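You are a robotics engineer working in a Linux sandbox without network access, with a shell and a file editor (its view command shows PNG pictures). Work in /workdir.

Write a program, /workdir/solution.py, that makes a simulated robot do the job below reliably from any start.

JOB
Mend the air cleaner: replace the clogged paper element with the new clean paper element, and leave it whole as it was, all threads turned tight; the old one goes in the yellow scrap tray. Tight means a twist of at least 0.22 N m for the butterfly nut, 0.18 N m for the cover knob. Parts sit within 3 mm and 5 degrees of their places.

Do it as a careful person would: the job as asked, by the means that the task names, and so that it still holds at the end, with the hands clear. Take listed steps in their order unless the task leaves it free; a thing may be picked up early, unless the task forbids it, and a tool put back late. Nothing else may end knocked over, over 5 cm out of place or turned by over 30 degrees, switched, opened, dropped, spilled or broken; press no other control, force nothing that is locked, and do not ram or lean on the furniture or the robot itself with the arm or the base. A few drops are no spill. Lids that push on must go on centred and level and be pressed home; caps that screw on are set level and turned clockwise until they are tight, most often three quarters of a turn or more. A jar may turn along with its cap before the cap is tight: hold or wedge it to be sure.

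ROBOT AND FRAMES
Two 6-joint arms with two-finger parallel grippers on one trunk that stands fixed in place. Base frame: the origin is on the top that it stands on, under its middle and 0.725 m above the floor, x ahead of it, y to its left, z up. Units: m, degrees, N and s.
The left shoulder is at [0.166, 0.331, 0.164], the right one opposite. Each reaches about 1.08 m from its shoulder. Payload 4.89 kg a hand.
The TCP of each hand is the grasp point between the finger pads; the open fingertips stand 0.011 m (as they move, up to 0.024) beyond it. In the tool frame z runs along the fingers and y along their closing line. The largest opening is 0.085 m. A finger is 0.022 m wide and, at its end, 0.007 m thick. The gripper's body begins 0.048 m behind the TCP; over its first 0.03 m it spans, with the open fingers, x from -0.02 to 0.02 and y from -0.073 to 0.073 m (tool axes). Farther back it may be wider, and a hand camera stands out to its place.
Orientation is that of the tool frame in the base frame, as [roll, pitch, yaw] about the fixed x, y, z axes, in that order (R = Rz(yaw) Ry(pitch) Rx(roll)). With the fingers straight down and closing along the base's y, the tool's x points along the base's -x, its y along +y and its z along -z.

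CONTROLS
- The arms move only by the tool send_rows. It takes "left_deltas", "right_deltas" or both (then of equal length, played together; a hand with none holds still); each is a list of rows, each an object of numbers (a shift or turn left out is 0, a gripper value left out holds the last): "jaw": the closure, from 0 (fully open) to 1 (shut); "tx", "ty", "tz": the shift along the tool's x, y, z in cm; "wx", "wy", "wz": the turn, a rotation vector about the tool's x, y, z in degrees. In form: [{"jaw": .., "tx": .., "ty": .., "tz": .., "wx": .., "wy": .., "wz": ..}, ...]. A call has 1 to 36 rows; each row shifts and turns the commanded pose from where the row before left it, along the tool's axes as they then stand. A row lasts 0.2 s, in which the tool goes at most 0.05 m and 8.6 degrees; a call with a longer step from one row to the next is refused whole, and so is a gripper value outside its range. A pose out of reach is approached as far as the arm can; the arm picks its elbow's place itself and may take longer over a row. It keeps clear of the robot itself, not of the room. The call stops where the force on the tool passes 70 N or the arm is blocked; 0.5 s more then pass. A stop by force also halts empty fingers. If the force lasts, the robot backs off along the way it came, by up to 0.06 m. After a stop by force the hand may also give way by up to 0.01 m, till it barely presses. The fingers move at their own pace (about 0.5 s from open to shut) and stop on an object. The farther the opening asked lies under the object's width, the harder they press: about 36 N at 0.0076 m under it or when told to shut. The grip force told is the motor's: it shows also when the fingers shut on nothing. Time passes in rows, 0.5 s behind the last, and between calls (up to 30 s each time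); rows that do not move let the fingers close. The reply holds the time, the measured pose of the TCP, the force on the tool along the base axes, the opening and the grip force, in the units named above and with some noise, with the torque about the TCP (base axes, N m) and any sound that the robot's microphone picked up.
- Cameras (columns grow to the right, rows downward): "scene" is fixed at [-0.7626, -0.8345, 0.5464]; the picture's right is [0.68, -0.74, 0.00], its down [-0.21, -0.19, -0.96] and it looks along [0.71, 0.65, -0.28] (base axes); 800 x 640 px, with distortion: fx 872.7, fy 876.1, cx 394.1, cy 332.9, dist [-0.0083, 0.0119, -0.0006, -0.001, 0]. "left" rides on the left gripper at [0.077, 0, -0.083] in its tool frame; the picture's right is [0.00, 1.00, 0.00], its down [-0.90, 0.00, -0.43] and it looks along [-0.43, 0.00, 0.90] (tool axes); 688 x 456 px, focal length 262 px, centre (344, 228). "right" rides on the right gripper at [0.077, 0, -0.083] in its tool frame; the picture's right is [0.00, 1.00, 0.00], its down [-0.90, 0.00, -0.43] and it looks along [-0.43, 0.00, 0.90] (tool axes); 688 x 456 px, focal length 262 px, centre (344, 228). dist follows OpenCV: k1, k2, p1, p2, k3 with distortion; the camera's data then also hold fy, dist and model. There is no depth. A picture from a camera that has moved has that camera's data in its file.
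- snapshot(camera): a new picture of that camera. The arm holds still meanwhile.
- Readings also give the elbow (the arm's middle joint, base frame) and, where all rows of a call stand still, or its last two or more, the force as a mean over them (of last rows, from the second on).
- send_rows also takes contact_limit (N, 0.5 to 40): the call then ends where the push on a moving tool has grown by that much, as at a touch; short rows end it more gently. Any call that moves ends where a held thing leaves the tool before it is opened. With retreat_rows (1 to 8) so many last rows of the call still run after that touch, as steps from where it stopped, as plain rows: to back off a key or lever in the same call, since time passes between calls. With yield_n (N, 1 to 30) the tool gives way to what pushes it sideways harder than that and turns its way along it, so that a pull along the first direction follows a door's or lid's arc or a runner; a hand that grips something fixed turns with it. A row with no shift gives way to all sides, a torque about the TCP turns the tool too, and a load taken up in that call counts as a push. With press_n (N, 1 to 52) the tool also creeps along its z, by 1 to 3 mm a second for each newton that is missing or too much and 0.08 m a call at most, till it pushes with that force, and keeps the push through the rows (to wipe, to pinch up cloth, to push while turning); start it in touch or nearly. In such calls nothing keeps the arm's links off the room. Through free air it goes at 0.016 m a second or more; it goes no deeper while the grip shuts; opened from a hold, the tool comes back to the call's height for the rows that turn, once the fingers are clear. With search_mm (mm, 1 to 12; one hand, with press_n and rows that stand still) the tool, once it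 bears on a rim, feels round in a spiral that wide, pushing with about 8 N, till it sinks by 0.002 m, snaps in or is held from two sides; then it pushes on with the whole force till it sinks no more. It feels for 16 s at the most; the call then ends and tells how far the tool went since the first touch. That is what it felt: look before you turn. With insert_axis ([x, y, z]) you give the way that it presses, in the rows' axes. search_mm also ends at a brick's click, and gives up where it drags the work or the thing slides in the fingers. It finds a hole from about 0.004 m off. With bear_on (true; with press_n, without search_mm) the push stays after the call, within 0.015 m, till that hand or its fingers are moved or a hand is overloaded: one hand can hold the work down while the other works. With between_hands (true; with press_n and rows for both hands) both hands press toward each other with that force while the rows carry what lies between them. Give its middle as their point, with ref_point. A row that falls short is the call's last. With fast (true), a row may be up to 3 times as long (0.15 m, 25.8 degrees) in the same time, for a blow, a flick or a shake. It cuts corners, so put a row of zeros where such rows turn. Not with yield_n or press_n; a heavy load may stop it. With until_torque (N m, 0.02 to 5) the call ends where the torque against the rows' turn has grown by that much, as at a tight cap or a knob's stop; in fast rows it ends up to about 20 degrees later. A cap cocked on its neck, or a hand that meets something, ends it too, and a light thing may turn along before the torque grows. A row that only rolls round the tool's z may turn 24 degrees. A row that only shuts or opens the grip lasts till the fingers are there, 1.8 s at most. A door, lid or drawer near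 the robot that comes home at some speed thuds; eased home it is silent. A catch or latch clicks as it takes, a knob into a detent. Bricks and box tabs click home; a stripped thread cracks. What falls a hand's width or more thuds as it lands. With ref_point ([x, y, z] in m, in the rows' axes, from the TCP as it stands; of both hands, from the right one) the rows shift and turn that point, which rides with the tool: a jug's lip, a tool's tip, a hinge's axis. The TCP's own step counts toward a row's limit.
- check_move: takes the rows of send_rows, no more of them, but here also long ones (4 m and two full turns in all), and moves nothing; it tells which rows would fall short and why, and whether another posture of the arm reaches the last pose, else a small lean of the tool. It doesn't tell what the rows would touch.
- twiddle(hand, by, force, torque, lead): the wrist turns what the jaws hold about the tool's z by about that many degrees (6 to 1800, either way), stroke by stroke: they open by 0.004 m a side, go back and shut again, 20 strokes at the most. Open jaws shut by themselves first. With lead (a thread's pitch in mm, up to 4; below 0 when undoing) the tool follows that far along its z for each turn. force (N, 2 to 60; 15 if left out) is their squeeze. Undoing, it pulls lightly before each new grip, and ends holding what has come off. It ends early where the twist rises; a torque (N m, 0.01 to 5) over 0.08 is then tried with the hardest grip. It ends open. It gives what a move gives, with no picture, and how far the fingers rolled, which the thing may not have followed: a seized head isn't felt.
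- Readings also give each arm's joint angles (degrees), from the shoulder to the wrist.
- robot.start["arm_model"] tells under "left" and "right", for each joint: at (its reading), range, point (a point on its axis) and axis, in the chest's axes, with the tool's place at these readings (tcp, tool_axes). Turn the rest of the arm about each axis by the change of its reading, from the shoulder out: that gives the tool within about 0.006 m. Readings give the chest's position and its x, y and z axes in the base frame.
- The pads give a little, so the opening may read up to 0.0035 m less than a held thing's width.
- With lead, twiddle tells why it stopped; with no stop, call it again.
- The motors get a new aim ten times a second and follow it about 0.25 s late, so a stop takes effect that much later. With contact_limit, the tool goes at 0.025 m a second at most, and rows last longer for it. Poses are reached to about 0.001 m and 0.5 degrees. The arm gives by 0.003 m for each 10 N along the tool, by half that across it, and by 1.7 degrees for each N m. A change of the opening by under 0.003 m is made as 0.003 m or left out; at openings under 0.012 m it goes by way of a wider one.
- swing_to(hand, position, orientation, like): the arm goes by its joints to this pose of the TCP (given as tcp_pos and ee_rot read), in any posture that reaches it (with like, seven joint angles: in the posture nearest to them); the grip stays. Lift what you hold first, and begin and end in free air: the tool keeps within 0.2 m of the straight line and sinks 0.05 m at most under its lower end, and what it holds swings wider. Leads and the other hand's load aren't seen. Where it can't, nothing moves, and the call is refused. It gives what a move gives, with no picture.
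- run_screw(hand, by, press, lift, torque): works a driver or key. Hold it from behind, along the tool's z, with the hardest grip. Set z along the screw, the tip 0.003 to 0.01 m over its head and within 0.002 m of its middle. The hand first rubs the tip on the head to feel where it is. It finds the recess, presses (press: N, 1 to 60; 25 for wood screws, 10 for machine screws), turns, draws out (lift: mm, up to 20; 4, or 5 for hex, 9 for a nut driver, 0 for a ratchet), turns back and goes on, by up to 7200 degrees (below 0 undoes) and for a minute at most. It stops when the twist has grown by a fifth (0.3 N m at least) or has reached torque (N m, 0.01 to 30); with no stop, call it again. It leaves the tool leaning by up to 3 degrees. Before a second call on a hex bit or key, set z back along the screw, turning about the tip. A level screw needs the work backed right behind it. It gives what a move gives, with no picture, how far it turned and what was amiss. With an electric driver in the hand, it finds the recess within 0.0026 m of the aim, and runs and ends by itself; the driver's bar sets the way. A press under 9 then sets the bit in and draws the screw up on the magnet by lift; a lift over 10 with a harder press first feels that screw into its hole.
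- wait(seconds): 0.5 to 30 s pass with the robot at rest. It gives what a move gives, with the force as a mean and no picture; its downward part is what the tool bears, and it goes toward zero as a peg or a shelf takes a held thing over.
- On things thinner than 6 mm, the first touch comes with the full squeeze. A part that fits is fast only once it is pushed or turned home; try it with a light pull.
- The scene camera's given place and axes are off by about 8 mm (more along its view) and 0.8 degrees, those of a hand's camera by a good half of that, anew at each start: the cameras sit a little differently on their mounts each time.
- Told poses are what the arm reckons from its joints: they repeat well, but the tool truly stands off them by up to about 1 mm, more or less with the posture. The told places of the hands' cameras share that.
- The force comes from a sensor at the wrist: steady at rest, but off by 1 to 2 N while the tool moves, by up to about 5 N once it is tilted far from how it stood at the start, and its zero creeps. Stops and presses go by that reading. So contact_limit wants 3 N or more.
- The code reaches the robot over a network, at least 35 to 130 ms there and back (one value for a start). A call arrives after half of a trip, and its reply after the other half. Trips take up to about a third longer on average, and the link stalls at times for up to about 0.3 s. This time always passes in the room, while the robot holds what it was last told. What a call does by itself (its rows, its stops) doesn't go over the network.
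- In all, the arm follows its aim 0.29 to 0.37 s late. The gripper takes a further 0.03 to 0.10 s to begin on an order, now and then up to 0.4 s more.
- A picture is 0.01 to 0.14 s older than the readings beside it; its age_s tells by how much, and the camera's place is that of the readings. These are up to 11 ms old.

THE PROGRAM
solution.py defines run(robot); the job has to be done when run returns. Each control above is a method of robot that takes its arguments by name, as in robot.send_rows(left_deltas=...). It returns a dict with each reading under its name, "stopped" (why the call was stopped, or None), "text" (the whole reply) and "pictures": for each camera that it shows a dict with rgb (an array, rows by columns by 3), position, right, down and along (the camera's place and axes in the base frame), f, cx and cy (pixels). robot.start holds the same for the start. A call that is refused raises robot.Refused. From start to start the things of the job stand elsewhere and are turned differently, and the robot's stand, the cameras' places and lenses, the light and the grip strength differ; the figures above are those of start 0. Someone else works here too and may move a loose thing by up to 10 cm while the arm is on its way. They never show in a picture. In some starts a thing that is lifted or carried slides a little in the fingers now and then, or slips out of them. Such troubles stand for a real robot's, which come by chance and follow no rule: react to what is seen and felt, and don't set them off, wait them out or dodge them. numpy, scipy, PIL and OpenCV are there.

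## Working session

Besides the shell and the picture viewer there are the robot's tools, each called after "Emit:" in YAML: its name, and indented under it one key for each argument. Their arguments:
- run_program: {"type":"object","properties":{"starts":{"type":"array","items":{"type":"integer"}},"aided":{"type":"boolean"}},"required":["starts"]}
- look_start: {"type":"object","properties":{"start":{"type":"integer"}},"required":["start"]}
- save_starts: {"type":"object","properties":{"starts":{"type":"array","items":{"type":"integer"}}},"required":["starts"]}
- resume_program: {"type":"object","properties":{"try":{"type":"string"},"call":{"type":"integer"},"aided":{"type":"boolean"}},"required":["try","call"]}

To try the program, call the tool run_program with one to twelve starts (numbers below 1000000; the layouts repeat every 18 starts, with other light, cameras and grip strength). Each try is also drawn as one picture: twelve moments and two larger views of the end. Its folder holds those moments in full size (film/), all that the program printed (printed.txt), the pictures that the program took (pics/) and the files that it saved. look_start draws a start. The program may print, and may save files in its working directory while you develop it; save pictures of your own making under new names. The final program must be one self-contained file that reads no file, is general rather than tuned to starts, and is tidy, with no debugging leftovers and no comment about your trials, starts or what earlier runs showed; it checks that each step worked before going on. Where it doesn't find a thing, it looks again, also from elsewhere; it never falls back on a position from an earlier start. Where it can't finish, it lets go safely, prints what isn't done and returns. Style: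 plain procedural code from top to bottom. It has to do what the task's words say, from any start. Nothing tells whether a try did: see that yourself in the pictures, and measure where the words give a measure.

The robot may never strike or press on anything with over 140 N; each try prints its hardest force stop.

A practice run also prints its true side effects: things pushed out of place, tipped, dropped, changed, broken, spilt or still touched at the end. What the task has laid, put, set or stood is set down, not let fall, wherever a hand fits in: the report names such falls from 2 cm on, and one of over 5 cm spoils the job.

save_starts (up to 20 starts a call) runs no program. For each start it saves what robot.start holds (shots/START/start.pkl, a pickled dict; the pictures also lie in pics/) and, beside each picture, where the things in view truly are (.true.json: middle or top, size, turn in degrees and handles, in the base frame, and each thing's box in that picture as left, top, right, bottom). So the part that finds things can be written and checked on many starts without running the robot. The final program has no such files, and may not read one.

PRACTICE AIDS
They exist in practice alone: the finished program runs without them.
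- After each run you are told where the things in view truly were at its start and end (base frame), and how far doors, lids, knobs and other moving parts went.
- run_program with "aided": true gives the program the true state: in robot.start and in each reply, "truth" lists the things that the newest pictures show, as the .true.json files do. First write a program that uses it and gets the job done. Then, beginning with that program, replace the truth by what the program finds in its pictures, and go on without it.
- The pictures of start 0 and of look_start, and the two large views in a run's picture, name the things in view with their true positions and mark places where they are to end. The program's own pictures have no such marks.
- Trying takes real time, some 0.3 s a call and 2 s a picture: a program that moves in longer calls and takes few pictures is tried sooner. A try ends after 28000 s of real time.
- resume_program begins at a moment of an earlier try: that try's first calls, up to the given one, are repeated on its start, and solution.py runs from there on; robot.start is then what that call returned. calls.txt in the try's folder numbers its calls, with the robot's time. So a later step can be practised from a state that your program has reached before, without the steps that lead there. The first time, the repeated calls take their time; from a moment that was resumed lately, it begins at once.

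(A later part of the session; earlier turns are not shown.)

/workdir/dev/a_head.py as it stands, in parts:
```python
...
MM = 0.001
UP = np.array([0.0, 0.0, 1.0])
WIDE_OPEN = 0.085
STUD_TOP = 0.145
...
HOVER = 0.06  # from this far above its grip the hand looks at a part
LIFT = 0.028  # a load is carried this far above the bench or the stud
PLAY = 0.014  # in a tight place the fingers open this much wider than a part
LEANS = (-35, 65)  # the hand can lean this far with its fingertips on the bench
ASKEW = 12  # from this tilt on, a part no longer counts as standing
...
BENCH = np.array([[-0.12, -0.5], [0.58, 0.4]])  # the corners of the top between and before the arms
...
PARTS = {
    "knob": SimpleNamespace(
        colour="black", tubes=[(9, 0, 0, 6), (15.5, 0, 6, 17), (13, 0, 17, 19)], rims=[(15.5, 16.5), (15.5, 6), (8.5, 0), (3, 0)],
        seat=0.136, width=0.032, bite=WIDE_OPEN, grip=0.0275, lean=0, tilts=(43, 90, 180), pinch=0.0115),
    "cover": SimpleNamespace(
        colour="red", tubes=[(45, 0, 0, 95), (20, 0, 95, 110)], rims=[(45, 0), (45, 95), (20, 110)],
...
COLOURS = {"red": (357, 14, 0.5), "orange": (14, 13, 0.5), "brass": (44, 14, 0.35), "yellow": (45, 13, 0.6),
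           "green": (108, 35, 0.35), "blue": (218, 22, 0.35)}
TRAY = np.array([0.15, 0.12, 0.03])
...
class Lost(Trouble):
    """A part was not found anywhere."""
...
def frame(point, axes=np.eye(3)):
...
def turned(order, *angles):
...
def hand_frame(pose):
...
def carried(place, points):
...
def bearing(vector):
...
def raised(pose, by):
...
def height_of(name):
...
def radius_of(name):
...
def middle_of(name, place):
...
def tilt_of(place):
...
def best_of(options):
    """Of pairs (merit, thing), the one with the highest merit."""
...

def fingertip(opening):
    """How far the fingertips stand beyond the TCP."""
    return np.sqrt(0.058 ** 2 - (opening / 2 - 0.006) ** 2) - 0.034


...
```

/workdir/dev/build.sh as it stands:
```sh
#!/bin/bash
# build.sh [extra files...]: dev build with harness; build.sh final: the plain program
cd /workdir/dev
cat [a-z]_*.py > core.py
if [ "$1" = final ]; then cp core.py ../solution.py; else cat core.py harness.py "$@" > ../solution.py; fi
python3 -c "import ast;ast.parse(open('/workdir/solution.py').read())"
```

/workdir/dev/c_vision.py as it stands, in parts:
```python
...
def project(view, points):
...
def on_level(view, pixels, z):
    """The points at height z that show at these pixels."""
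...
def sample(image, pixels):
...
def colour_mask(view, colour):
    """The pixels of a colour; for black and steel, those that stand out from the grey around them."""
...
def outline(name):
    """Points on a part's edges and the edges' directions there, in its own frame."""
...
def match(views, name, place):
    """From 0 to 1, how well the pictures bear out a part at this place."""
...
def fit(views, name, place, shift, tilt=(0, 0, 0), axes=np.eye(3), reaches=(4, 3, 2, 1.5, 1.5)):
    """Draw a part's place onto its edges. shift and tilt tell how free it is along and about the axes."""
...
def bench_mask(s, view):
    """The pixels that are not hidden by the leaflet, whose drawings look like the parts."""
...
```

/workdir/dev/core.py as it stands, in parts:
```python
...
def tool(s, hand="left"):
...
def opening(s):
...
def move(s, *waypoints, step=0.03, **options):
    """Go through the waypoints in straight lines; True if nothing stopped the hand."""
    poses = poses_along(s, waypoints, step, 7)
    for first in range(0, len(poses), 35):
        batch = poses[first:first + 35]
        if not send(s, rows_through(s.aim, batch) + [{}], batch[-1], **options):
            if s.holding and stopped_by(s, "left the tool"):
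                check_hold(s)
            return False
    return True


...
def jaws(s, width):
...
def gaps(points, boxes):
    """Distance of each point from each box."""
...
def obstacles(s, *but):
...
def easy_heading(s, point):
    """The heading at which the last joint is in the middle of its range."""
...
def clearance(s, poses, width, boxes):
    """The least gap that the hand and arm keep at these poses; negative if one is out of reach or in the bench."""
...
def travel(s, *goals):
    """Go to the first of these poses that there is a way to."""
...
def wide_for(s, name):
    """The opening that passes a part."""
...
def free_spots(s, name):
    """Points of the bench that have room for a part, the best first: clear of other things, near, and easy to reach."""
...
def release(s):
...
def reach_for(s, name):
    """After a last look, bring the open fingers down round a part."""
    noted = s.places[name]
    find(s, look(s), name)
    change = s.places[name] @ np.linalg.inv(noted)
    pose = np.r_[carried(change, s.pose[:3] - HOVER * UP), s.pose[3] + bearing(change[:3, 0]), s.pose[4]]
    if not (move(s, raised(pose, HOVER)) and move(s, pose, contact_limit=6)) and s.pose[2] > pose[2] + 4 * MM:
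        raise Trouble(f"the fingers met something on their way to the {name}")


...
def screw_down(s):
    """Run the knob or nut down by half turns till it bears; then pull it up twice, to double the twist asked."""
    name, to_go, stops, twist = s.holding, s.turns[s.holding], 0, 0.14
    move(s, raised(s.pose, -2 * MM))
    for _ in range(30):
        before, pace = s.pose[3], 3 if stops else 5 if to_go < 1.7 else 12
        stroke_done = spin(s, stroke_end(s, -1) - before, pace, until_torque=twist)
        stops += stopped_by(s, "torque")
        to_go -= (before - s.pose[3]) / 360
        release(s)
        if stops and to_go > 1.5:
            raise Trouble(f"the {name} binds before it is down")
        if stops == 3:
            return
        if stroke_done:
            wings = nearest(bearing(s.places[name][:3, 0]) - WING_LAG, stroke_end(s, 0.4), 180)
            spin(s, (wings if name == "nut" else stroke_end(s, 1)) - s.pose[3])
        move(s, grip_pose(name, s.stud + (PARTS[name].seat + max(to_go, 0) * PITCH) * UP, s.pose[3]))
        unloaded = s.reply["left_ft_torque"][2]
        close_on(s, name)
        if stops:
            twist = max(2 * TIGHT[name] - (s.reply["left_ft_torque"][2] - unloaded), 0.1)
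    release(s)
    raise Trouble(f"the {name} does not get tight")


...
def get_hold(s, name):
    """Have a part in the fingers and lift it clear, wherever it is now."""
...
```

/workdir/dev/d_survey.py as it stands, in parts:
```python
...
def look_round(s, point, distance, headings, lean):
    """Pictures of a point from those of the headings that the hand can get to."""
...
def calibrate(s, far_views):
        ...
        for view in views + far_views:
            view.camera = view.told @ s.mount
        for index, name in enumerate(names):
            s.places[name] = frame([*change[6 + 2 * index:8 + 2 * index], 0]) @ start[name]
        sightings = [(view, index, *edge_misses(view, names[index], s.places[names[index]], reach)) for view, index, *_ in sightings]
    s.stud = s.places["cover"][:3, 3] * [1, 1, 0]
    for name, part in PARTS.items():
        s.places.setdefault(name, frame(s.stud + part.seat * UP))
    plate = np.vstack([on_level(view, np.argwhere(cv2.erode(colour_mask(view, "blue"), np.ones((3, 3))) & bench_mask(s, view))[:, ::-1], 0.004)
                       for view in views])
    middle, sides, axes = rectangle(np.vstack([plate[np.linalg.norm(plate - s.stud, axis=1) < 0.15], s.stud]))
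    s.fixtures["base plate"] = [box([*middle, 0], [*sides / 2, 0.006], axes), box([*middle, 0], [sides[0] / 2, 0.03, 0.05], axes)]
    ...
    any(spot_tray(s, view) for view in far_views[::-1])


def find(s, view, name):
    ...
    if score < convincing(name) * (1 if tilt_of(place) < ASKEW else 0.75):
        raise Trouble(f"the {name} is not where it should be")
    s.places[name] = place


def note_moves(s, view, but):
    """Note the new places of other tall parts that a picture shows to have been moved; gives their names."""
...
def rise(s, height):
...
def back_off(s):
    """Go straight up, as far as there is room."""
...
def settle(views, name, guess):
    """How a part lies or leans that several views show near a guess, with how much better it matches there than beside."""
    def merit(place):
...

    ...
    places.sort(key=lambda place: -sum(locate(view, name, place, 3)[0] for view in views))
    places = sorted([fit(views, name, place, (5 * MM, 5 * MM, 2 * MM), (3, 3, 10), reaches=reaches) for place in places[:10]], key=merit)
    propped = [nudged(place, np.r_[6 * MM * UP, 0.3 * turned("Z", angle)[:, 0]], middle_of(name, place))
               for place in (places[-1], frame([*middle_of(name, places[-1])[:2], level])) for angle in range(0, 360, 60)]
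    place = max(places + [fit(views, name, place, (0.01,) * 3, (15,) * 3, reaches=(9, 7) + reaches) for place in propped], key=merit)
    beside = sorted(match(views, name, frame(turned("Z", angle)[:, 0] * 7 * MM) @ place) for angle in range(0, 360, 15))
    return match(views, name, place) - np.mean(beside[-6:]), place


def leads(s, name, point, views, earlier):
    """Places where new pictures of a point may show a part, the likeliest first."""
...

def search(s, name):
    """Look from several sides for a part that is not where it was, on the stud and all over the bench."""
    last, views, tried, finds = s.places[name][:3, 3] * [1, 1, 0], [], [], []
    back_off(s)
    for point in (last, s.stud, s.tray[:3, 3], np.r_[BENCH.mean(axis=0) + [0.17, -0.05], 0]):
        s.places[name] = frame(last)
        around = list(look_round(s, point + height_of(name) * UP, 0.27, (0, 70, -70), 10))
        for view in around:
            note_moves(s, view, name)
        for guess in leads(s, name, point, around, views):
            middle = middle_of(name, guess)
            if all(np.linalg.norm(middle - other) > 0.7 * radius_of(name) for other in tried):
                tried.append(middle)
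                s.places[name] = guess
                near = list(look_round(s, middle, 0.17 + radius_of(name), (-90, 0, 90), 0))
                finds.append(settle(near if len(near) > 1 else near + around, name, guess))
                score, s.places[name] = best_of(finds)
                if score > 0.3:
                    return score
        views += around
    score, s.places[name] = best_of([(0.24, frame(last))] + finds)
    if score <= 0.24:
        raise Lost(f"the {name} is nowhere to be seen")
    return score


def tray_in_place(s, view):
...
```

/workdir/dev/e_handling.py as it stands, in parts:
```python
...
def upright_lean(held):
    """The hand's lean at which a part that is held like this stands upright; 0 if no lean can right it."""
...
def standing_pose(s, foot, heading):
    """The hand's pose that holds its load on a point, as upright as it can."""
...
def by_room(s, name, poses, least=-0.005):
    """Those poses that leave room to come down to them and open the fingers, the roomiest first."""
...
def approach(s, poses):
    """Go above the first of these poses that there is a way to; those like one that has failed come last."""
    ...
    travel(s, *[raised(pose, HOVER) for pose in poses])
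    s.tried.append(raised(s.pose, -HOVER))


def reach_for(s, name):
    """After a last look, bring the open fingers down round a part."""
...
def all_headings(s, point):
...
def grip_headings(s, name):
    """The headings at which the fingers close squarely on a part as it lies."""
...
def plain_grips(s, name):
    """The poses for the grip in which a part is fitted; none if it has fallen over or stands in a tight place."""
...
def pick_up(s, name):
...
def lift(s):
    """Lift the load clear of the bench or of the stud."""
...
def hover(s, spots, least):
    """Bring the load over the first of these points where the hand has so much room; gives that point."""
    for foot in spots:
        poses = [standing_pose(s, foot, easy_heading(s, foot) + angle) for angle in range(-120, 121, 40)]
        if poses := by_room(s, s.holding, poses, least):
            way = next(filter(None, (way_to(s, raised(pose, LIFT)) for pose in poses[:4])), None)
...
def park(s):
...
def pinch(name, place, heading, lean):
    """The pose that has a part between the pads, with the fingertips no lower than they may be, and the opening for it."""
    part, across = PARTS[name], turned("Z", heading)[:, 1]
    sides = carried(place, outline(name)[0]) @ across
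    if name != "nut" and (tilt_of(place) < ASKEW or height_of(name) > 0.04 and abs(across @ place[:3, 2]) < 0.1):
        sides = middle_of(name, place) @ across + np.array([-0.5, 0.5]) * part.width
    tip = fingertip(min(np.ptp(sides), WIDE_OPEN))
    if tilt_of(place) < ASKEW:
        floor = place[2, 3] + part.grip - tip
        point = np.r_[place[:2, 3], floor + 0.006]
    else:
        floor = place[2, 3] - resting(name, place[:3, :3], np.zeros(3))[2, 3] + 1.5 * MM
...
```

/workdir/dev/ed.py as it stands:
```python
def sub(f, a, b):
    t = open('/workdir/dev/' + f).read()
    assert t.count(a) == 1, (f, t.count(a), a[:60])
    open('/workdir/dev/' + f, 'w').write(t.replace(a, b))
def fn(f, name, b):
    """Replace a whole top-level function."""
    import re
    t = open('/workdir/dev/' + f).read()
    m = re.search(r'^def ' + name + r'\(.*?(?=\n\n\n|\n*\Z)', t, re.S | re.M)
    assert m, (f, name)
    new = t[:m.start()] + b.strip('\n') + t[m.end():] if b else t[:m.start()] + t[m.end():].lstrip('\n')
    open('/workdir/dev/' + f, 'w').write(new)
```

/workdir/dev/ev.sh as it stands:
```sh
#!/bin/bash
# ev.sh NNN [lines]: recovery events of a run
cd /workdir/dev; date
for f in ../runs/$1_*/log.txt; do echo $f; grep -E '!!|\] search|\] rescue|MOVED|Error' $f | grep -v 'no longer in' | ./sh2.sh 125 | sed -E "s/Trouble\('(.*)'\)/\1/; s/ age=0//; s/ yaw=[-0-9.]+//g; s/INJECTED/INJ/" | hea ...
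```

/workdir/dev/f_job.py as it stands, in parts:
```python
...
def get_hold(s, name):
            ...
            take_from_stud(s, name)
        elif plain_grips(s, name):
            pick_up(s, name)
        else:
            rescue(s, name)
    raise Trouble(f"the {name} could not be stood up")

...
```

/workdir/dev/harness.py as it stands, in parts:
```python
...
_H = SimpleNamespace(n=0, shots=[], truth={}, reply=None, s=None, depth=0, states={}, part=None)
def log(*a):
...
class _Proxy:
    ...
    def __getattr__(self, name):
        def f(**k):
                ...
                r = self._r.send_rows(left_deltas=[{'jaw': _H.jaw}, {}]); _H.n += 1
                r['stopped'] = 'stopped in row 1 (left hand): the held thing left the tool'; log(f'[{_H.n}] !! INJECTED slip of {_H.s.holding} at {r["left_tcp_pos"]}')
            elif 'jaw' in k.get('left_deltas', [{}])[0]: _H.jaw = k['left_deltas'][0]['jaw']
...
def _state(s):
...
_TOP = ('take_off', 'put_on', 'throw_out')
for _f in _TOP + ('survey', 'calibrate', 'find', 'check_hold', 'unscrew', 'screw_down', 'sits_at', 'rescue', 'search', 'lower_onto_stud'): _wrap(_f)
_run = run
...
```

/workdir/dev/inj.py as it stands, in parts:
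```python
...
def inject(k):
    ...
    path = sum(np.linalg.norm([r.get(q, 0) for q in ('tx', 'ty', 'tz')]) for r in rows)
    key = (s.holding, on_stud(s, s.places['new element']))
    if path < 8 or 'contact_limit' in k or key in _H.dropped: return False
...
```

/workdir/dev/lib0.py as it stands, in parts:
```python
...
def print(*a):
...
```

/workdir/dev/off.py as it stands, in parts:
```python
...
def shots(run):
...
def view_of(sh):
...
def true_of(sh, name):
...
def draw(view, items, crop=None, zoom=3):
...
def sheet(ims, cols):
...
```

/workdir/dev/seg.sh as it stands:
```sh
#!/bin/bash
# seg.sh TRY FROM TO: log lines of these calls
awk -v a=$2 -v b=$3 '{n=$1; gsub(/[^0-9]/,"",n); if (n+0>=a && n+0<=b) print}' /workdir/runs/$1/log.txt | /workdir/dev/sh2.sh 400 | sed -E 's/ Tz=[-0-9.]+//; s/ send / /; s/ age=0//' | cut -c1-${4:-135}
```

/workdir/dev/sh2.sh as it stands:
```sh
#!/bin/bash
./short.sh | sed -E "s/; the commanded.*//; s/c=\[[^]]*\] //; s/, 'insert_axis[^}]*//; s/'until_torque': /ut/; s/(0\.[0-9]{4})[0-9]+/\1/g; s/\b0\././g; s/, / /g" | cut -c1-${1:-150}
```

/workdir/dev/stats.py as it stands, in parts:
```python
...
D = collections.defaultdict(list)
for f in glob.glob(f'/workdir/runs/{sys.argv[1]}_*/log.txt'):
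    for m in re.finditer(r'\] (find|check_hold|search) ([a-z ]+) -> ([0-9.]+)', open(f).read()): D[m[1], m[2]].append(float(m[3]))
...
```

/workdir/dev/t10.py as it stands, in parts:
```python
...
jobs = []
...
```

```bash
cd /workdir/dev; python3 - <<'EOF'
from ed import *
sub('d_survey.py', '''    place = max(places + [fit(views, name, place, (0.01,) * 3, (15,) * 3, reaches=(9, 7) + reaches) for place in propped], key=merit)
''', '''    leaning = max((fit(views, name, place, (0.01,) * 3, (15,) * 3, reaches=(9, 7) + reaches) for place in propped), key=merit)
    place = leaning if merit(leaning) > 1.2 * merit(lying) else lying
''')
sub('d_survey.py', '''    places = sorted([fit(views, name, place, (5 * MM, 5 * MM, 2 * MM), (3, 3, 10), reaches=reaches) for place in places[:10]], key=merit)
''', '''    lying = max((fit(views, name, place, (5 * MM,) * 3, (3, 3, 10), reaches=reaches) for place in places[:10]), key=merit)
''')
sub('d_survey.py', '''(places[-1], frame([*middle_of(name, places[-1])[:2], level]))''', '''(lying, frame([*middle_of(name, lying)[:2], level]))''')
fn('d_survey.py', 'search', '''
def search(s, name):
    """Look from several sides for a part that is not where it was, on the stud and all over the bench."""
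    last, views, tried = s.places[name][:3, 3] * [1, 1, 0], [], []
    finds = [(0.0, frame(last))]
    back_off(s)
    for point in (last, s.stud, s.tray[:3, 3], np.r_[BENCH.mean(axis=0) + [0.17, -0.05], 0]):
        s.places[name] = best_of(finds)[1]
        around = list(look_round(s, point + height_of(name) * UP, 0.27, (0, 70, -70), 10))
        for view in around:
            note_moves(s, view, name)
        for guess in leads(s, name, point, around, views):
            middle = middle_of(name, guess)
            if best_of(finds)[0] < 0.31 and all(np.linalg.norm(middle - other) > 0.7 * radius_of(name) for other in tried):
                tried.append(middle)
                s.places[name] = guess
                near = list(look_round(s, middle, 0.17 + radius_of(name), (-90, 0, 90), 0))
                finds.append(settle(near if len(near) > 1 else near + around, name, guess))
        views += around
        if best_of(finds)[0] > 0.27:
            break
    score, s.places[name] = best_of(finds)
    if score < 0.15:
        raise Lost(f"the {name} is nowhere to be seen")
    return score
''')
sub('e_handling.py', '''    s.tried.append(raised(s.pose, -HOVER))''', '''    s.tried[-1] = raised(s.pose, -HOVER)''')
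sub('e_handling.py', '''    for foot in spots:
        poses = [standing_pose(s, foot, easy_heading(s, foot) + angle) for angle in range(-120, 121, 40)]
''', '''    emptied = SimpleNamespace(**{**vars(s), "holding": None})
    for foot in spots:
        poses = [standing_pose(s, foot, easy_heading(s, foot) + angle) for angle in range(-120, 121, 40)]
        if abs(upright_lean(s.held) - poses[0][4]) > 20:  # the hand must come back to it leaning the other way
            poses = [pose for pose in poses if by_room(emptied, s.holding, [np.r_[pose[:4], sum(LEANS) - pose[4]]], least)]
''')
sub('e_handling.py', '''    part, across = PARTS[name], turned("Z", heading)[:, 1]
''', '''    part, across, head_up = PARTS[name], turned("Z", heading)[:, 1], tilt_of(place) < 30
''')
sub('e_handling.py', '''(tilt_of(place) < ASKEW or height_of(name) > 0.04''', '''(head_up or height_of(name) > 0.04''')
sub('e_handling.py', '''    if tilt_of(place) < ASKEW:
        floor = place[2, 3] + part.grip - tip
        point = np.r_[place[:2, 3], floor + 0.006]
''', '''    if head_up:
        point = carried(place, [0, 0, part.grip - tip + 0.006])
        floor = point[2] - 0.006
''')
fn('e_handling.py', 'rescue', '''
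def pinches(s, name):
    """The poses in which a part may be pinched as it lies; those with room, from which it can be stood up, come first."""
    place, boxes, options = s.places[name], obstacles(s, name), []
    for heading in {*grip_headings(s, name), *all_headings(s, place[:3, 3])}:
        for lean in range(LEANS[0], LEANS[1] + 1, 10):
            pose, width = pinch(name, place, heading, lean)
            held = np.linalg.inv(hand_frame(pose)) @ place
            if width + PLAY > WIDE_OPEN or (name == "cover" and held[2, 2] > 0.1):
                continue
            tilt_left = tilt_of(hand_frame([0, 0, 0, 0, np.clip(upright_lean(held), LEANS[0] + 10, LEANS[1] - 10)]) @ held)
            room = clearance(s, [pose, raised(pose, HOVER / 2), raised(pose, HOVER)], width + PLAY, boxes) / MM
            if room > -8:
                options.append((min(30 * room, room, 15) - max(tilt_left, 10) - 100 * abs(held[1, 2]) - 0.1 * abs(lean), pose))
    return ranked(options)


def rescue(s, name):
    """Pinch a part however there is room, and put it on a free spot, as upright as the hand can lean it."""
    jaws(s, PARTS[name].width)
    approach(s, pinches(s, name))
    width = pinch(name, s.places[name], *s.pose[3:])[1]
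    jaws(s, width + PLAY)
    reach_for(s, name)
    s.touching = True
    jaws(s, width - PARTS[name].bite)
    s.holding, s.held = name, np.linalg.inv(tool(s)) @ s.places[name]
    lift(s)
    park(s)
    search(s, name)


def shove(s, name):
    """With shut fingers, push a part that can't be gripped toward more room; a tall one that stands on its head falls over."""
    boxes, options = obstacles(s, name), []
    middle, edges = middle_of(name, s.places[name]), carried(s.places[name], outline(name)[0])
    z = max(edges[:, 2].max() - 0.035, edges[:, 2].min() + 0.003) + fingertip(0)
    for angle in range(0, 360, 15):
        way = turned("Z", angle)[:, 0]
        start = middle + way * (((edges - middle) @ way).min() - 0.014)
        space = gaps(middle + np.outer([0.015, 0.03, 0.05], way), boxes).min(axis=1).mean()
        for heading in all_headings(s, middle):
            pose = np.r_[start[:2], z, heading, 0]
            room = clearance(s, [raised(pose, HOVER), pose, pose + np.r_[SHOVE * way, 0, 0]], 0, boxes)
            options.append((space + 10 * min(room, 0.003), pose))
    s.tried = s.tried[4:]
    jaws(s, 0)
    approach(s, ranked(options))
    way = turned("Z", bearing(middle - s.pose[:3]))[:, 0]
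    if move(s, raised(s.pose, -HOVER), contact_limit=6):
        move(s, s.pose + np.r_[SHOVE * way, 0, 0], contact_limit=8)
    search(s, name)
''')
sub('a_head.py', '''LEANS = (''', '''SHOVE = 0.06  # a part that can't be gripped is pushed this far
LEANS = (''')
sub('a_head.py', '''def fingertip(''', '''def ranked(options):
    """Of pairs (merit, thing), the things in the order of their merit."""
    return [thing for _, thing in sorted(options, key=lambda option: -option[0])]


def fingertip(''')
sub('f_job.py', '''        elif plain_grips(s, name):
            pick_up(s, name)
        else:
            rescue(s, name)
''', '''        elif len(s.tried) < 2 and plain_grips(s, name):
            pick_up(s, name)
        elif len(s.tried) < 4 and pinches(s, name):
            rescue(s, name)
        else:
            shove(s, name)
''')
sub('harness.py', "'rescue', 'search',", "'rescue', 'shove', 'search',")
EOF
./build.sh; sed -i 's/\] rescue|/] rescue|\\] shove|/' ev.sh; cat > /tmp/a.py <<'EOF'
import sys; sys.path.insert(0,'/workdir/dev')
from off import *
for run, lo, hi, name in (('029_start13', 461, 490, 'seal'), ('029_start9', 183, 254, 'cover'), ('029_start16', 132, 298, 'knob')):
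    S = [sh for sh in shots(run) if lo < sh['n'] <= hi]; P = next(filter(None, (true_of(x, name) for x in S)))['centre']
    s = view_of(S[0])[0]; V = [view_of(x)[1] for x in S]
    L = leads(s, name, s.places[name][:3,3]*[1,1,0], V[:3], [])
    print(name, P, [(np.round((middle_of(name, p) - P)*1000).tolist(), round(tilt_of(p))) for p in L[:6]])
    for g in L[:2]:
        sc, pl = settle(V[3:6], name, g); print('  ', round(sc,2), round(tilt_of(pl)), np.round((middle_of(name, pl) - P)*1000), round(match(V[3:6], name, pl), 2))
    if name == 'cover':
        sheet([cv2.resize(draw(v, [(name, pl)], 800), (400,400)) for v in V[3:6]], 3); s.places[name] = pl; print(pinches(s, name)[:3])
EOF
python3 /tmp/a.py
```

```text
seal [0.069, 0.131, 0.01] [([2.0, 52.0, 1.0], 90), ([2.0, 51.0, 1.0], 90), ([-2.0, 117.0, 1.0], 90), ([-2.0, 86.0, 1.0], 90), ([-13.0, 87.0, 1.0], 90), ([-13.0, 2.0, 1.0], 90)]
   0.09 94 [ 3. 46.  2.] 0.69
   0.11 86 [ 3. 46.  3.] 0.7
cover [0.242, 0.025, 0.057] [([1.0, 3.0, 0.0], 149), ([0.0, 1.0, 0.0], 149), ([-0.0, 1.0, 0.0], 149), ([-2.0, 2.0, 0.0], 149), ([-1.0, 1.0, 0.0], 149), ([0.0, 2.0, 0.0], 149)]
   0.4 149 [ 0.  2. -1.] 0.72
   0.39 149 [ 0.  2. -1.] 0.72
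[]
knob [0.218, 0.072, 0.016] [([2.0, -2.0, -3.0], 43), ([3.0, -2.0, -3.0], 43), ([3.0, -2.0, -3.0], 43), ([3.0, -2.0, -3.0], 43), ([2.0, -2.0, -3.0], 43), ([1.0, -1.0, -3.0], 43)]
   0.34 58 [ 2. -1. -1.] 0.61
   0.34 58 [ 3. -1. -1.] 0.6
```

View /tmp/m.png

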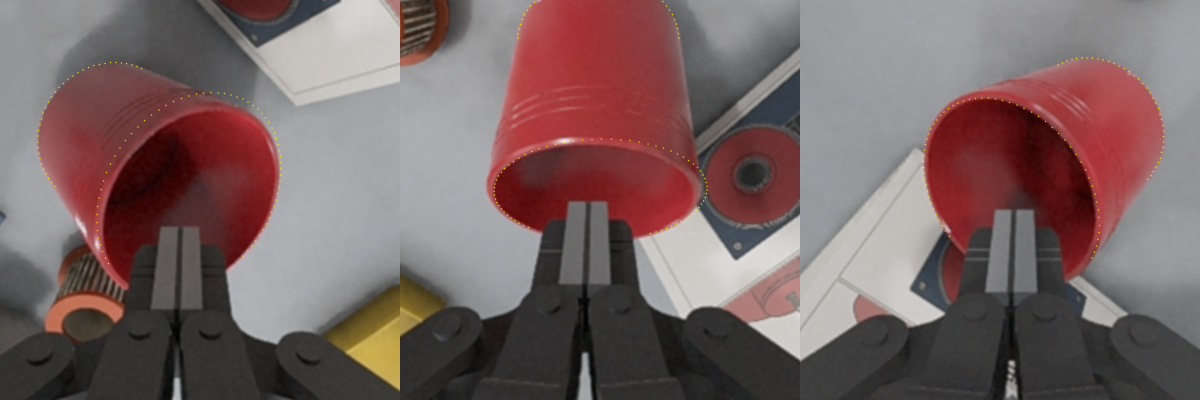

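```bash
cd /workdir/dev
cat > /tmp/a.py <<'EOF'
import sys; sys.path.insert(0,'/workdir/dev')
from off import *
done=set()
for d in sorted(glob.glob('/workdir/runs/0[12]*/shots.pkl'))[::-1]:
    run = d.split('/')[3]
    if run[4:] in done: continue
    A=[];B=[]
    try:
      for sh in shots(run):
        st = sh['state']
        if not st or 'seal' not in st['places'] or st['holding'] == 'seal' or st['places']['seal'][2,3] > .02 or len(A) > 8: continue
        s, v = view_of(sh); p = s.places['seal']
        if match([v], 'seal', p) < .6: continue
        ring = carried(p, [[.0075*np.cos(a), .0075*np.sin(a), .009] for a in np.arange(0, 6.28, .4)])
        A.append(np.median(sample(v.hsv, project(v, ring)[None])[0], axis=0))
        m = cv2.erode(colour_mask(v, 'blue') & bench_mask(s, v), np.ones((3,3))); px = np.argwhere(m)[:, ::-1]
        if len(px):
            q = on_level(v, px, .004); k = (np.linalg.norm(q - s.stud, axis=1) < .14) & (np.linalg.norm(q - p[:3,3], axis=1) > .03)
            if k.sum() > 200: B.append(np.percentile(v.hsv[px[k,1], px[k,0]], [50, 90], axis=0))
    except Exception as e: continue
    if A and B:
        done.add(run[4:]); A=np.array(A); B=np.array(B)
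        print(run, 'seal h %.0f s %.2f-%.2f v %.2f' % (A[:,0].mean(), A[:,1].min(), A[:,1].max(), A[:,2].mean()), '| plate h %.0f s50 %.2f s90 %.2f v %.2f' % (B[:,0,0].mean(), B[:,0,1].mean(), B[:,1,1].max(), B[:,0,2].mean()))
EOF
timeout 500 python3 /tmp/a.py
```

```text
029_start2 seal h 221 s 0.68-0.75 v 0.55 | plate h 213 s50 0.40 s90 0.58 v 0.30
029_start13 seal h 222 s 0.64-0.69 v 0.58 | plate h 214 s50 0.44 s90 0.50 v 0.26
026_start15 seal h 220 s 0.71-0.74 v 0.69 | plate h 212 s50 0.50 s90 0.60 v 0.16
024_start35 seal h 220 s 0.70-0.74 v 0.67 | plate h 213 s50 0.43 s90 0.63 v 0.30
024_start34 seal h 220 s 0.70-0.74 v 0.65 | plate h 214 s50 0.42 s90 0.55 v 0.30
024_start33 seal h 220 s 0.68-0.75 v 0.69 | plate h 214 s50 0.41 s90 0.50 v 0.33
024_start27 seal h 220 s 0.69-0.73 v 0.68 | plate h 213 s50 0.42 s90 0.53 v 0.34
024_start24 seal h 220 s 0.64-0.72 v 0.82 | plate h 212 s50 0.43 s90 0.60 v 0.28
022_start5 seal h 221 s 0.65-0.73 v 0.60 | plate h 214 s50 0.41 s90 0.53 v 0.30
022_start3 seal h 222 s 0.46-0.69 v 0.50 | plate h 213 s50 0.43 s90 0.48 v 0.26
022_start11 seal h 220 s 0.69-0.75 v 0.65 | plate h 214 s50 0.41 s90 0.50 v 0.33
021_start10 seal h 220 s 0.71-0.76 v 0.57 | plate h 214 s50 0.41 s90 0.51 v 0.28
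020_start4 seal h 220 s 0.68-0.72 v 0.72 | plate h 214 s50 0.41 s90 0.56 v 0.36
020_start12 seal h 220 s 0.70-0.73 v 0.71 | plate h 213 s50 0.43 s90 0.60 v 0.31
020_start1 seal h 221 s 0.71-0.74 v 0.60 | plate h 213 s50 0.45 s90 0.60 v 0.27
019_start7 seal h 221 s 0.65-0.73 v 0.65 | plate h 213 s50 0.47 s90 0.57 v 0.25
019_start0 seal h 220 s 0.69-0.72 v 0.69 | plate h 214 s50 0.40 s90 0.54 v 0.33
018_start9 seal h 220 s 0.72-0.73 v 0.68 | plate h 214 s50 0.41 s90 0.52 v 0.33
018_start6 seal h 219 s 0.67-0.74 v 0.75 | plate h 213 s50 0.42 s90 0.53 v 0.38
018_start16 seal h 220 s 0.68-0.73 v 0.76 | plate h 214 s50 0.44 s90 0.54 v 0.30
```

```bash
cd /workdir/dev; python3 - <<'EOF'
from ed import *
sub('a_head.py', '''"blue": (218, 22, 0.35)}''', '''"blue": (221, 14, 0.58), "slate": (218, 22, 0.35)}''')
sub('d_survey.py', '''colour_mask(view, "blue")''', '''colour_mask(view, "slate")''')
EOF
cat >> inj.py <<'EOF'
TRIES = 7
_attempt = attempt; _H.lost = set()
def _dummy(s, name):
    _H.part = name; _H.states[(_H.n, 'dummy', name)] = _state(s); log(f'[{_H.n}] >> dummy {name}')
    get_hold(s, name)
    if (name, 1) not in _H.dropped: travel(s, standing_pose(s, s.stud + (STUD_TOP + LIFT) * UP, easy_heading(s, s.stud)))
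    park(s)
def attempt(s, step, name):
    _H.phase = int(step is put_on); _H.step_at = _H.n
    if name in _H.lost: return
    try: _attempt(s, _dummy if _H.lost and step is put_on else step, name); log(f'[{_H.n}] !! OK {name} in {_H.n - _H.step_at}')
    except (Trouble, TimeoutError) as e:
        log(f'[{_H.n}] !! FAILED {name}'); _H.lost.add(name); s.tried = []; _H.step_at = _H.n
        if s.holding: release(s)
        rise(s, 0.2)
_search = search
def search(s, name):
    if _H.n - _H.step_at > 330: raise TimeoutError
    return _search(s, name)
def print(*a):
    if not a[0].startswith('Trouble'): _b.print(*a)
EOF
sed -i "s/key = (s.holding, on_stud(s, s.places\['new element'\]))/key = (s.holding, _H.phase)/" inj.py
./build.sh inj.py; OMP_NUM_THREADS=1 timeout 500 python3 t11.py seal
```

```text
021_3 286 seal t0 z0.005: rank [0] of 7 6s settle3 0.54 t2 err 0.4
022_15 544 seal t90 z0.011: rank [0] of 10 6s settle3 0.31 t90 err 2.0
022_15 707 seal t0 z0.005: rank [0] of 9 6s settle3 0.56 t2 err 1.3
022_15 747 seal t16 z0.111: rank [0] of 5 6s settle3 0.39 t8 err 0.7
022_3 393 seal t90 z0.011: rank [] of 0 6s
022_5 535 seal t0 z0.005: rank [0] of 10 6s settle3 0.54 t2 err 1.0
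029_13 461 seal t0 z0.010: rank [] of 0 6s
029_2 351 seal t0 z0.085: rank [0] of 2 6s settle3 0.54 t3 err 0.9
```

Emit:
run_program:
  starts: [13,2]
  aided: true

```text
start 13: the program ran to its end; ended at 3444 s after 2032 calls; force stops 0; side effects: none; picture: runs/030_start13/film.png
truly, at the start (base frame, m): clean paper element middle [0.122, 0.213, 0.026], turned 164.0 degrees; cleaner cover middle [0.02, 0.17, 0.081], turned -90.0 degrees; cover knob middle [0.02, 0.17, 0.146], turned -90.0 degrees; air scrap top [0.17, -0.22, 0.004], turned -90.0 degrees
truly, at the end (base frame, m): 
The air cleaner is mended.

start 2: the program ran to its end; ended at 3237 s after 1938 calls; force stops 1, the hardest at 70 N; side effects: none; picture: runs/030_start2/film.png
truly, at the start (base frame, m): clean paper element middle [0.118, -0.015, 0.026], turned 137.0 degrees; cleaner cover middle [0.07, 0.12, 0.081], turned -90.0 degrees; cover knob middle [0.07, 0.12, 0.146], turned -90.0 degrees; air scrap top [0.22, -0.27, 0.004], turned -90.0 degrees; air cleaner leaflet middle [0.426, 0.208, 0.133], turned -88.0 degrees
truly, at the end (base frame, m): cleaner cover middle [0.07, 0.12, 0.081], turned -79.0 degrees; clogged paper element middle [0.221, -0.267, 0.03], turned 75.0 degrees; air scrap top [0.222, -0.271, 0.004], turned -90.0 degrees; yellow scrap tray middle [0.222, -0.271, 0.015], turned -90.0 degrees
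The air cleaner is mended.
```

```bash
cd /workdir/dev; cat > ev2.sh <<'EOF'
#!/bin/bash
# ev2.sh NNN: one line per step of a stress run
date; python3 - $1 <<'PY'
import sys, glob, re
for f in sorted(glob.glob(f'/workdir/runs/{sys.argv[1]}_*/log.txt')):
    print(f.split('/')[3]); out = []
    for l in open(f):
        if l.startswith(' '):
            if 'over 70' in l or ('STOP' in l and 'contact_limit' not in l and 'until_torque' not in l and 'left the tool' not in l and 'press_n' not in l): out.append('STOP@' + l.split()[0])
            continue
        m = re.match(r'\[(\d+)\] (.*)', l)
        if not m: out.append(l.strip()[:80]); continue
        n, t = m[1], m[2]
        if 'INJECTED' in t: out.append(f'inj@{n} z' + re.findall(r'[-\d.]+', t)[-1][1:4])
        elif t.startswith('search'):
            q = re.search(r'-> ([-\d.]*).* tilt=([\d.]+) .*err=\[([^]]*)\] true tilt=(\d+)', t)
            if q: out.append(f"S{q[1][2:4]}:t{float(q[2]):.0f}/{q[4]}" + (f",e{e:.0f}" if (e := sum(float(x) ** 2 for x in q[3].split()) ** .5) > 4 else ''))
            else: q = re.search(r'-> ([-\d.]*).* tilt=([\d.]+)', t); out.append(f"S{q[1][2:4]}:t{float(q[2]):.0f}")
        elif t.startswith(('rescue', 'shove')): out.append('(' + t[:3] + ')')
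        elif t.startswith(('!! OK', '!! FAILED')): print('  ', t[3:], '|', ' '.join(out)[:520]); out = []
        elif t.startswith('!!'):
            w = re.sub(r".*\(['\"]|['\"]\)|the | is|knob|cover|nut|seal|lid|foam|(old|new) element", '', t).strip()
            w = {'no longer in fingers': 'slip', 'not where it should be': 'notthere', 'fingers met something on their way to': 'met'}.get(w, w[:40])
            if not (w == 'slip' and out and out[-1].startswith('inj')): out.append(f'{w}@{n}')
    if out: print('   ', ' '.join(out)[:520])
PY
EOF
chmod +x ev2.sh; ./ev2.sh 030
```

```text
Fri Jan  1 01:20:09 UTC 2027
030_start13
   OK knob in 142 | inj@131 z.11 S48:t1/0
   OK cover in 87 | inj@181 z.19 S41:t90/90 S57:t0/0 (res)
   FAILED nut | inj@368 z.19 S28:t132/132 slip@470 S29:t132/132 there no room to put  down@545 there no room to put  down@546 there no room to put  down@547 there no room to put  down@548 there no room to put  down@549
   OK seal in 50 | inj@564 z.19 S52:t2/0
   OK lid in 87 | inj@614 z.20 S59:t174/180 notthere@652 S56:t0/0
   OK foam in 50 | inj@701 z.21 S44:t1/0
   OK old element in 173 | inj@751 z.22 S47:t0/0 notthere@778 S48:t0/0 notthere@805 S48:t0/0 notthere@833 S47:t0/0 S60:t0/0 (res)
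   FAILED new element | inj@923 z.22 S21:t179/97,e451 notthere@1029 S20:t179/97,e452 notthere@1134 S20:t180/97,e451 notthere@1223 S20:t179/97,e452 notthere@1310
   OK foam in 360 | inj@1326 z.21 S27:t90/90 slip@1356 S28:t90/90 slip@1422 S28:t90/90 slip@1461 S25:t90/90 slip@1518 S26:t90/90 S26:t90/90 (sho) S44:t1/180 (res)
   FAILED lid | slip@1680 S57:t0/0 inj@1712 z.21 S50:t174/180 there no room to put  down@1743
   OK seal in 86 | inj@1761 z.17 S54:t4/180 S55:t2/180 (res)
   OK cover in 85 | inj@1847 z.27 S34:t90/0,e318 S57:t0/10,e36 (res)
   FAILED knob | notthere@1924 S44:t1/0 inj@1955 z.13 S44:t21/0,e13 S44:t179/0,e48 (res) there no room to put  down@2022
   OK old element in 3 | 
030_start2
   OK knob in 262 | inj@131 z.14 S33:t17/161 S41:t179/180 (res) notthere@215 S36:t88/90 S45:t0/0 (res)
   OK cover in 50 | inj@301 z.14 S61:t0/0
   OK nut in 150 | inj@451 z.05 S37:t1/0
   OK seal in 195 | inj@501 z.11 S29:t90/90 S55:t3/0 (sho) S53:t4/0 (sho) S53:t3/0 (sho) S54:t4/0 (sho) S52:t2/0 (sho) S54:t2/0 (sho) could not be stood up@672
   OK lid in 183 | inj@696 z.16 S53:t170/172 met@723 S59:t170/172 slip@755 S61:t179/180 notthere@793 S57:t179/180 notthere@830 S56:t1/0
   OK foam in 50 | inj@879 z.06 S46:t0/0
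   OK old element in 92 | inj@929 z.16 S30:t100/97 S62:t0/0 (res)
   OK new element in 51 | inj@1020 z.07 S61:t0/0
   OK foam in 51 | inj@1071 z.21 S43:t1/0
   OK lid in 51 | inj@1122 z.20 S54:t0/0
   OK seal in 99 | inj@1173 z.19 S31:t91/90 S57:t2/0 (res)
   OK nut in 177 | inj@1272 z.19 S29:t131/132 S35:t0/0 (res)
   OK cover in 87 | inj@1449 z.29 S45:t89/90 S59:t0/0 (res)
   FAILED knob | inj@1536 z.10 S22:t21/90,e505 slip@1768 S24:t31/90,e505 slip@1933
   OK old element in 3 | 
```

```bash
cd /workdir/dev; python3 t8.py 030_start13 924 1029 "new element" 030_start2 1537 1768 knob 030_start2 502 672 seal 030_start13 1327 1356 foam 030_start13 772 833 "old element"; ./seg.sh 030_start13 1350 1356 150; ./seg.sh 030_start2 528 556 130 | grep -v ' \.[0-9]* p=' ; python3 t7.py 030_start2 672 seal | cut -c1-330 | head -3
```

```text
030_start13 [0.211 0.228 0.032]: 927:0.40/97 930:0.68/97 933:0.43/97 936:0.29/97 939:0.35/97 942:0.52/97
030_start2 [0.107 0.225 0.02 ]: 1537:0.00 1541:0.00 1544:0.00 1547:0.00 1555:0.00 1563:0.00
030_start2 [0.328 0.008 0.005]: 502:0.00 512:0.00 515:0.00 518:0.00 521:0.00 530:0.00
030_start13 [0.11  0.    0.036]: 1331:0.66/90 1334:0.58/90 1337:0.74/90 1340:0.74/90 1343:0.78/90 1346:0.64/90
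030_start13 [ 0.088 -0.003  0.026]: 778:0.38/97 782:0.61/0 785:0.30/97 788:0.77/0 791:0.75/0 794:0.75/0
 .1350 jaw .0815 p=[.121 -.0014 .0984] y=-170.8 F=[.5 -1.3 -.3] o=.0815 g=.1 
[1351] find foam -> tilt=90.3 yaw=169 err=[-.2 -. -1.7] true tilt=90 yaw=170.0
 .1352 p=[.121 -.0014 .0984] y=-170.8 F=[.2 -1.2 -.4] o=.0815 g=.0 
 .1353 {cl6} p=[.1212 -.0015 .0385] y=-170.8 F=[-.3 -1.2 -.1] o=.0815 g=.1 
 .1354 jaw .0625 p=[.1213 -.0015 .0385] y=-170.8 F=[-.4 -1.1 .0] o=.0624 g=.0 
 .1355 {cl20} p=[.1211 -.0013 .0679] y=-170.8 F=[-.4 -1.2 -1.4] o=.0624 g=.1 
[1356] !! check_hold None: Trouble('the foam is no longer in the fingers')
[545] search seal -> .5501 tilt=3.2 yaw=0 err=[-.7 .5 -.5] true tilt=0 yaw=78.0
[545] shove seal -> tilt=3.2 yaw=0 err=[-.7 .5 -.5] true tilt=0 yaw=78.0
 .549 {cl6} p=[.3212 .1224 .026] y=177.8 F=[-1.5 .0 -.1] o=.0 g=25.7 
 .550 {cl8} p=[.3212 .0878 .027] y=177.9 F=[-1.3 .2 -.5] o=.0 g=.2 STOP the force on the tool passed its limit at 70 N (the readin
(521, 'take_off', 'seal') {'cover': [0.38, -0.14], 'new element': [0.117, -0.015], 'knob': [0.179, 0.16], 'nut': [0.18, 0.1], 'seal': [0.319, 0.142]} axis -84.0 leaflet [0.4155 0.2092] tray [ 0.2202 -0.2698]
276: -35:-24,leafl,b9 -15:-24,leafl,b8 5:-26,leafl,b8 25:-25,leafl,b8 45:reach 65:reach
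96: -35:reach -15:-26,leafl,b12 5:-25,leafl,b12 25:-22,leafl,b12 45:-30,leafl,b13 65:-38,leafl,b17
```

View /tmp/m.png

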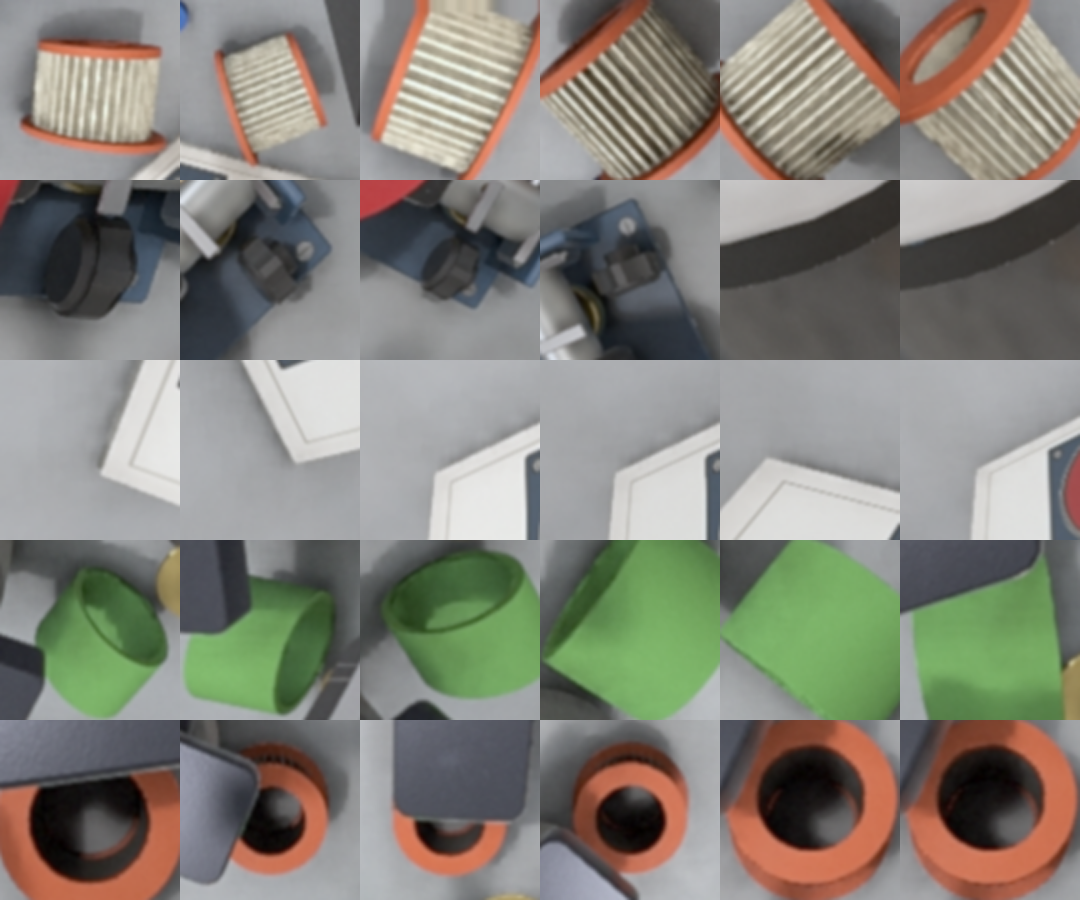

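```bash
cd /workdir/dev; grep -n '^ *550\b' ../runs/030_start2/calls.txt | cut -c1-400; cat > /tmp/a.py <<'EOF'
import sys; sys.path.insert(0,'/workdir/dev')
from off import *
S = shots('030_start13'); ims = []
for sh in S:
    if sh['n'] in (1356, 1422, 1461, 1518, 470, 1680):
        s, v = view_of(sh); name = s.holding; p = v.hand @ np.diag([1, np.clip(opening(s) / PARTS[name].width, 0.7, 1), 1, 1]) @ s.held
        print(sh['n'], name, true_of(sh, name)['centre'], true_of(sh, name)['tilt'], middle_of(name, p), round(match([v], name, p), 2), s.pose[3:], opening(s)); ims.append(cv2.resize(draw(v, [(name, p)], 750), (330, 330)))
sheet(ims, 3)
for n in (546, 1743, 2022):
    sh = [x for x in S if x['n'] <= n][-1]; s, v = view_of(sh); name = s.holding; e = SimpleNamespace(**{**vars(s), 'holding': None})
    F = free_spots(s, name); a = b = c = 0
    for foot in F[::3]:
        for ang in range(-120, 121, 40):
            p = standing_pose(s, foot, easy_heading(s, foot) + ang); x = bool(by_room(s, name, [p], .012)); y = bool(by_room(e, name, [np.r_[p[:4], 30 - p[4]]], .012))
            a += x; b += y; c += x and y
    print(n, name, 'lean', round(upright_lean(s.held)), 'spots', len(F), 'ok', a, b, c, p, clearance(s, [p], wide_for(s, name), obstacles(s, name)), clearance(e, [np.r_[p[:4], 30 - p[4]]], .05, obstacles(s, name)))
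EOF
python3 /tmp/a.py
```

```text
550:550 939.3 s send_rows
470 nut [0.134, 0.118, 0.007] 132 [0.1312 0.1177 0.0219] 0.07 [ 47.8 -24.7] 0.0
1356 foam [0.11, 0.0, 0.036] 90 [ 0.1186 -0.0018  0.0637] 0.14 [189.4439  35.    ] 0.0624
1422 foam [0.112, 0.0, 0.035] 90 [0.1095 0.0012 0.0641] 0.24 [  8.3975 -25.    ] 0.0612
1461 foam [0.11, -0.001, 0.035] 90 [0.1119 0.0001 0.0636] 0.16 [147.626  45.   ] 0.0651
1518 foam [0.11, -0.001, 0.035] 90 [ 0.1111 -0.001   0.0632] 0.2 [188.5207  15.    ] 0.0624
1680 lid [0.18, 0.04, 0.007] 0 [0.1794 0.0405 0.0347] 0.18 [127.3   0. ] 0.0
546 nut lean 126 spots 255 ok 6 71 0 [  0.4269  -0.3884   0.0203 242.3081  65.    ] -1.0 -1.0
1743 lid lean 161 spots 151 ok 2 67 0 [  0.4663  -0.3868   0.0357 244.449   65.    ] -0.06565107467150882 -1.0
2022 knob lean 155 spots 262 ok 1 41 0 [  0.4672  -0.3843   0.0205 244.449   65.    ] -1.0 -1.0
```

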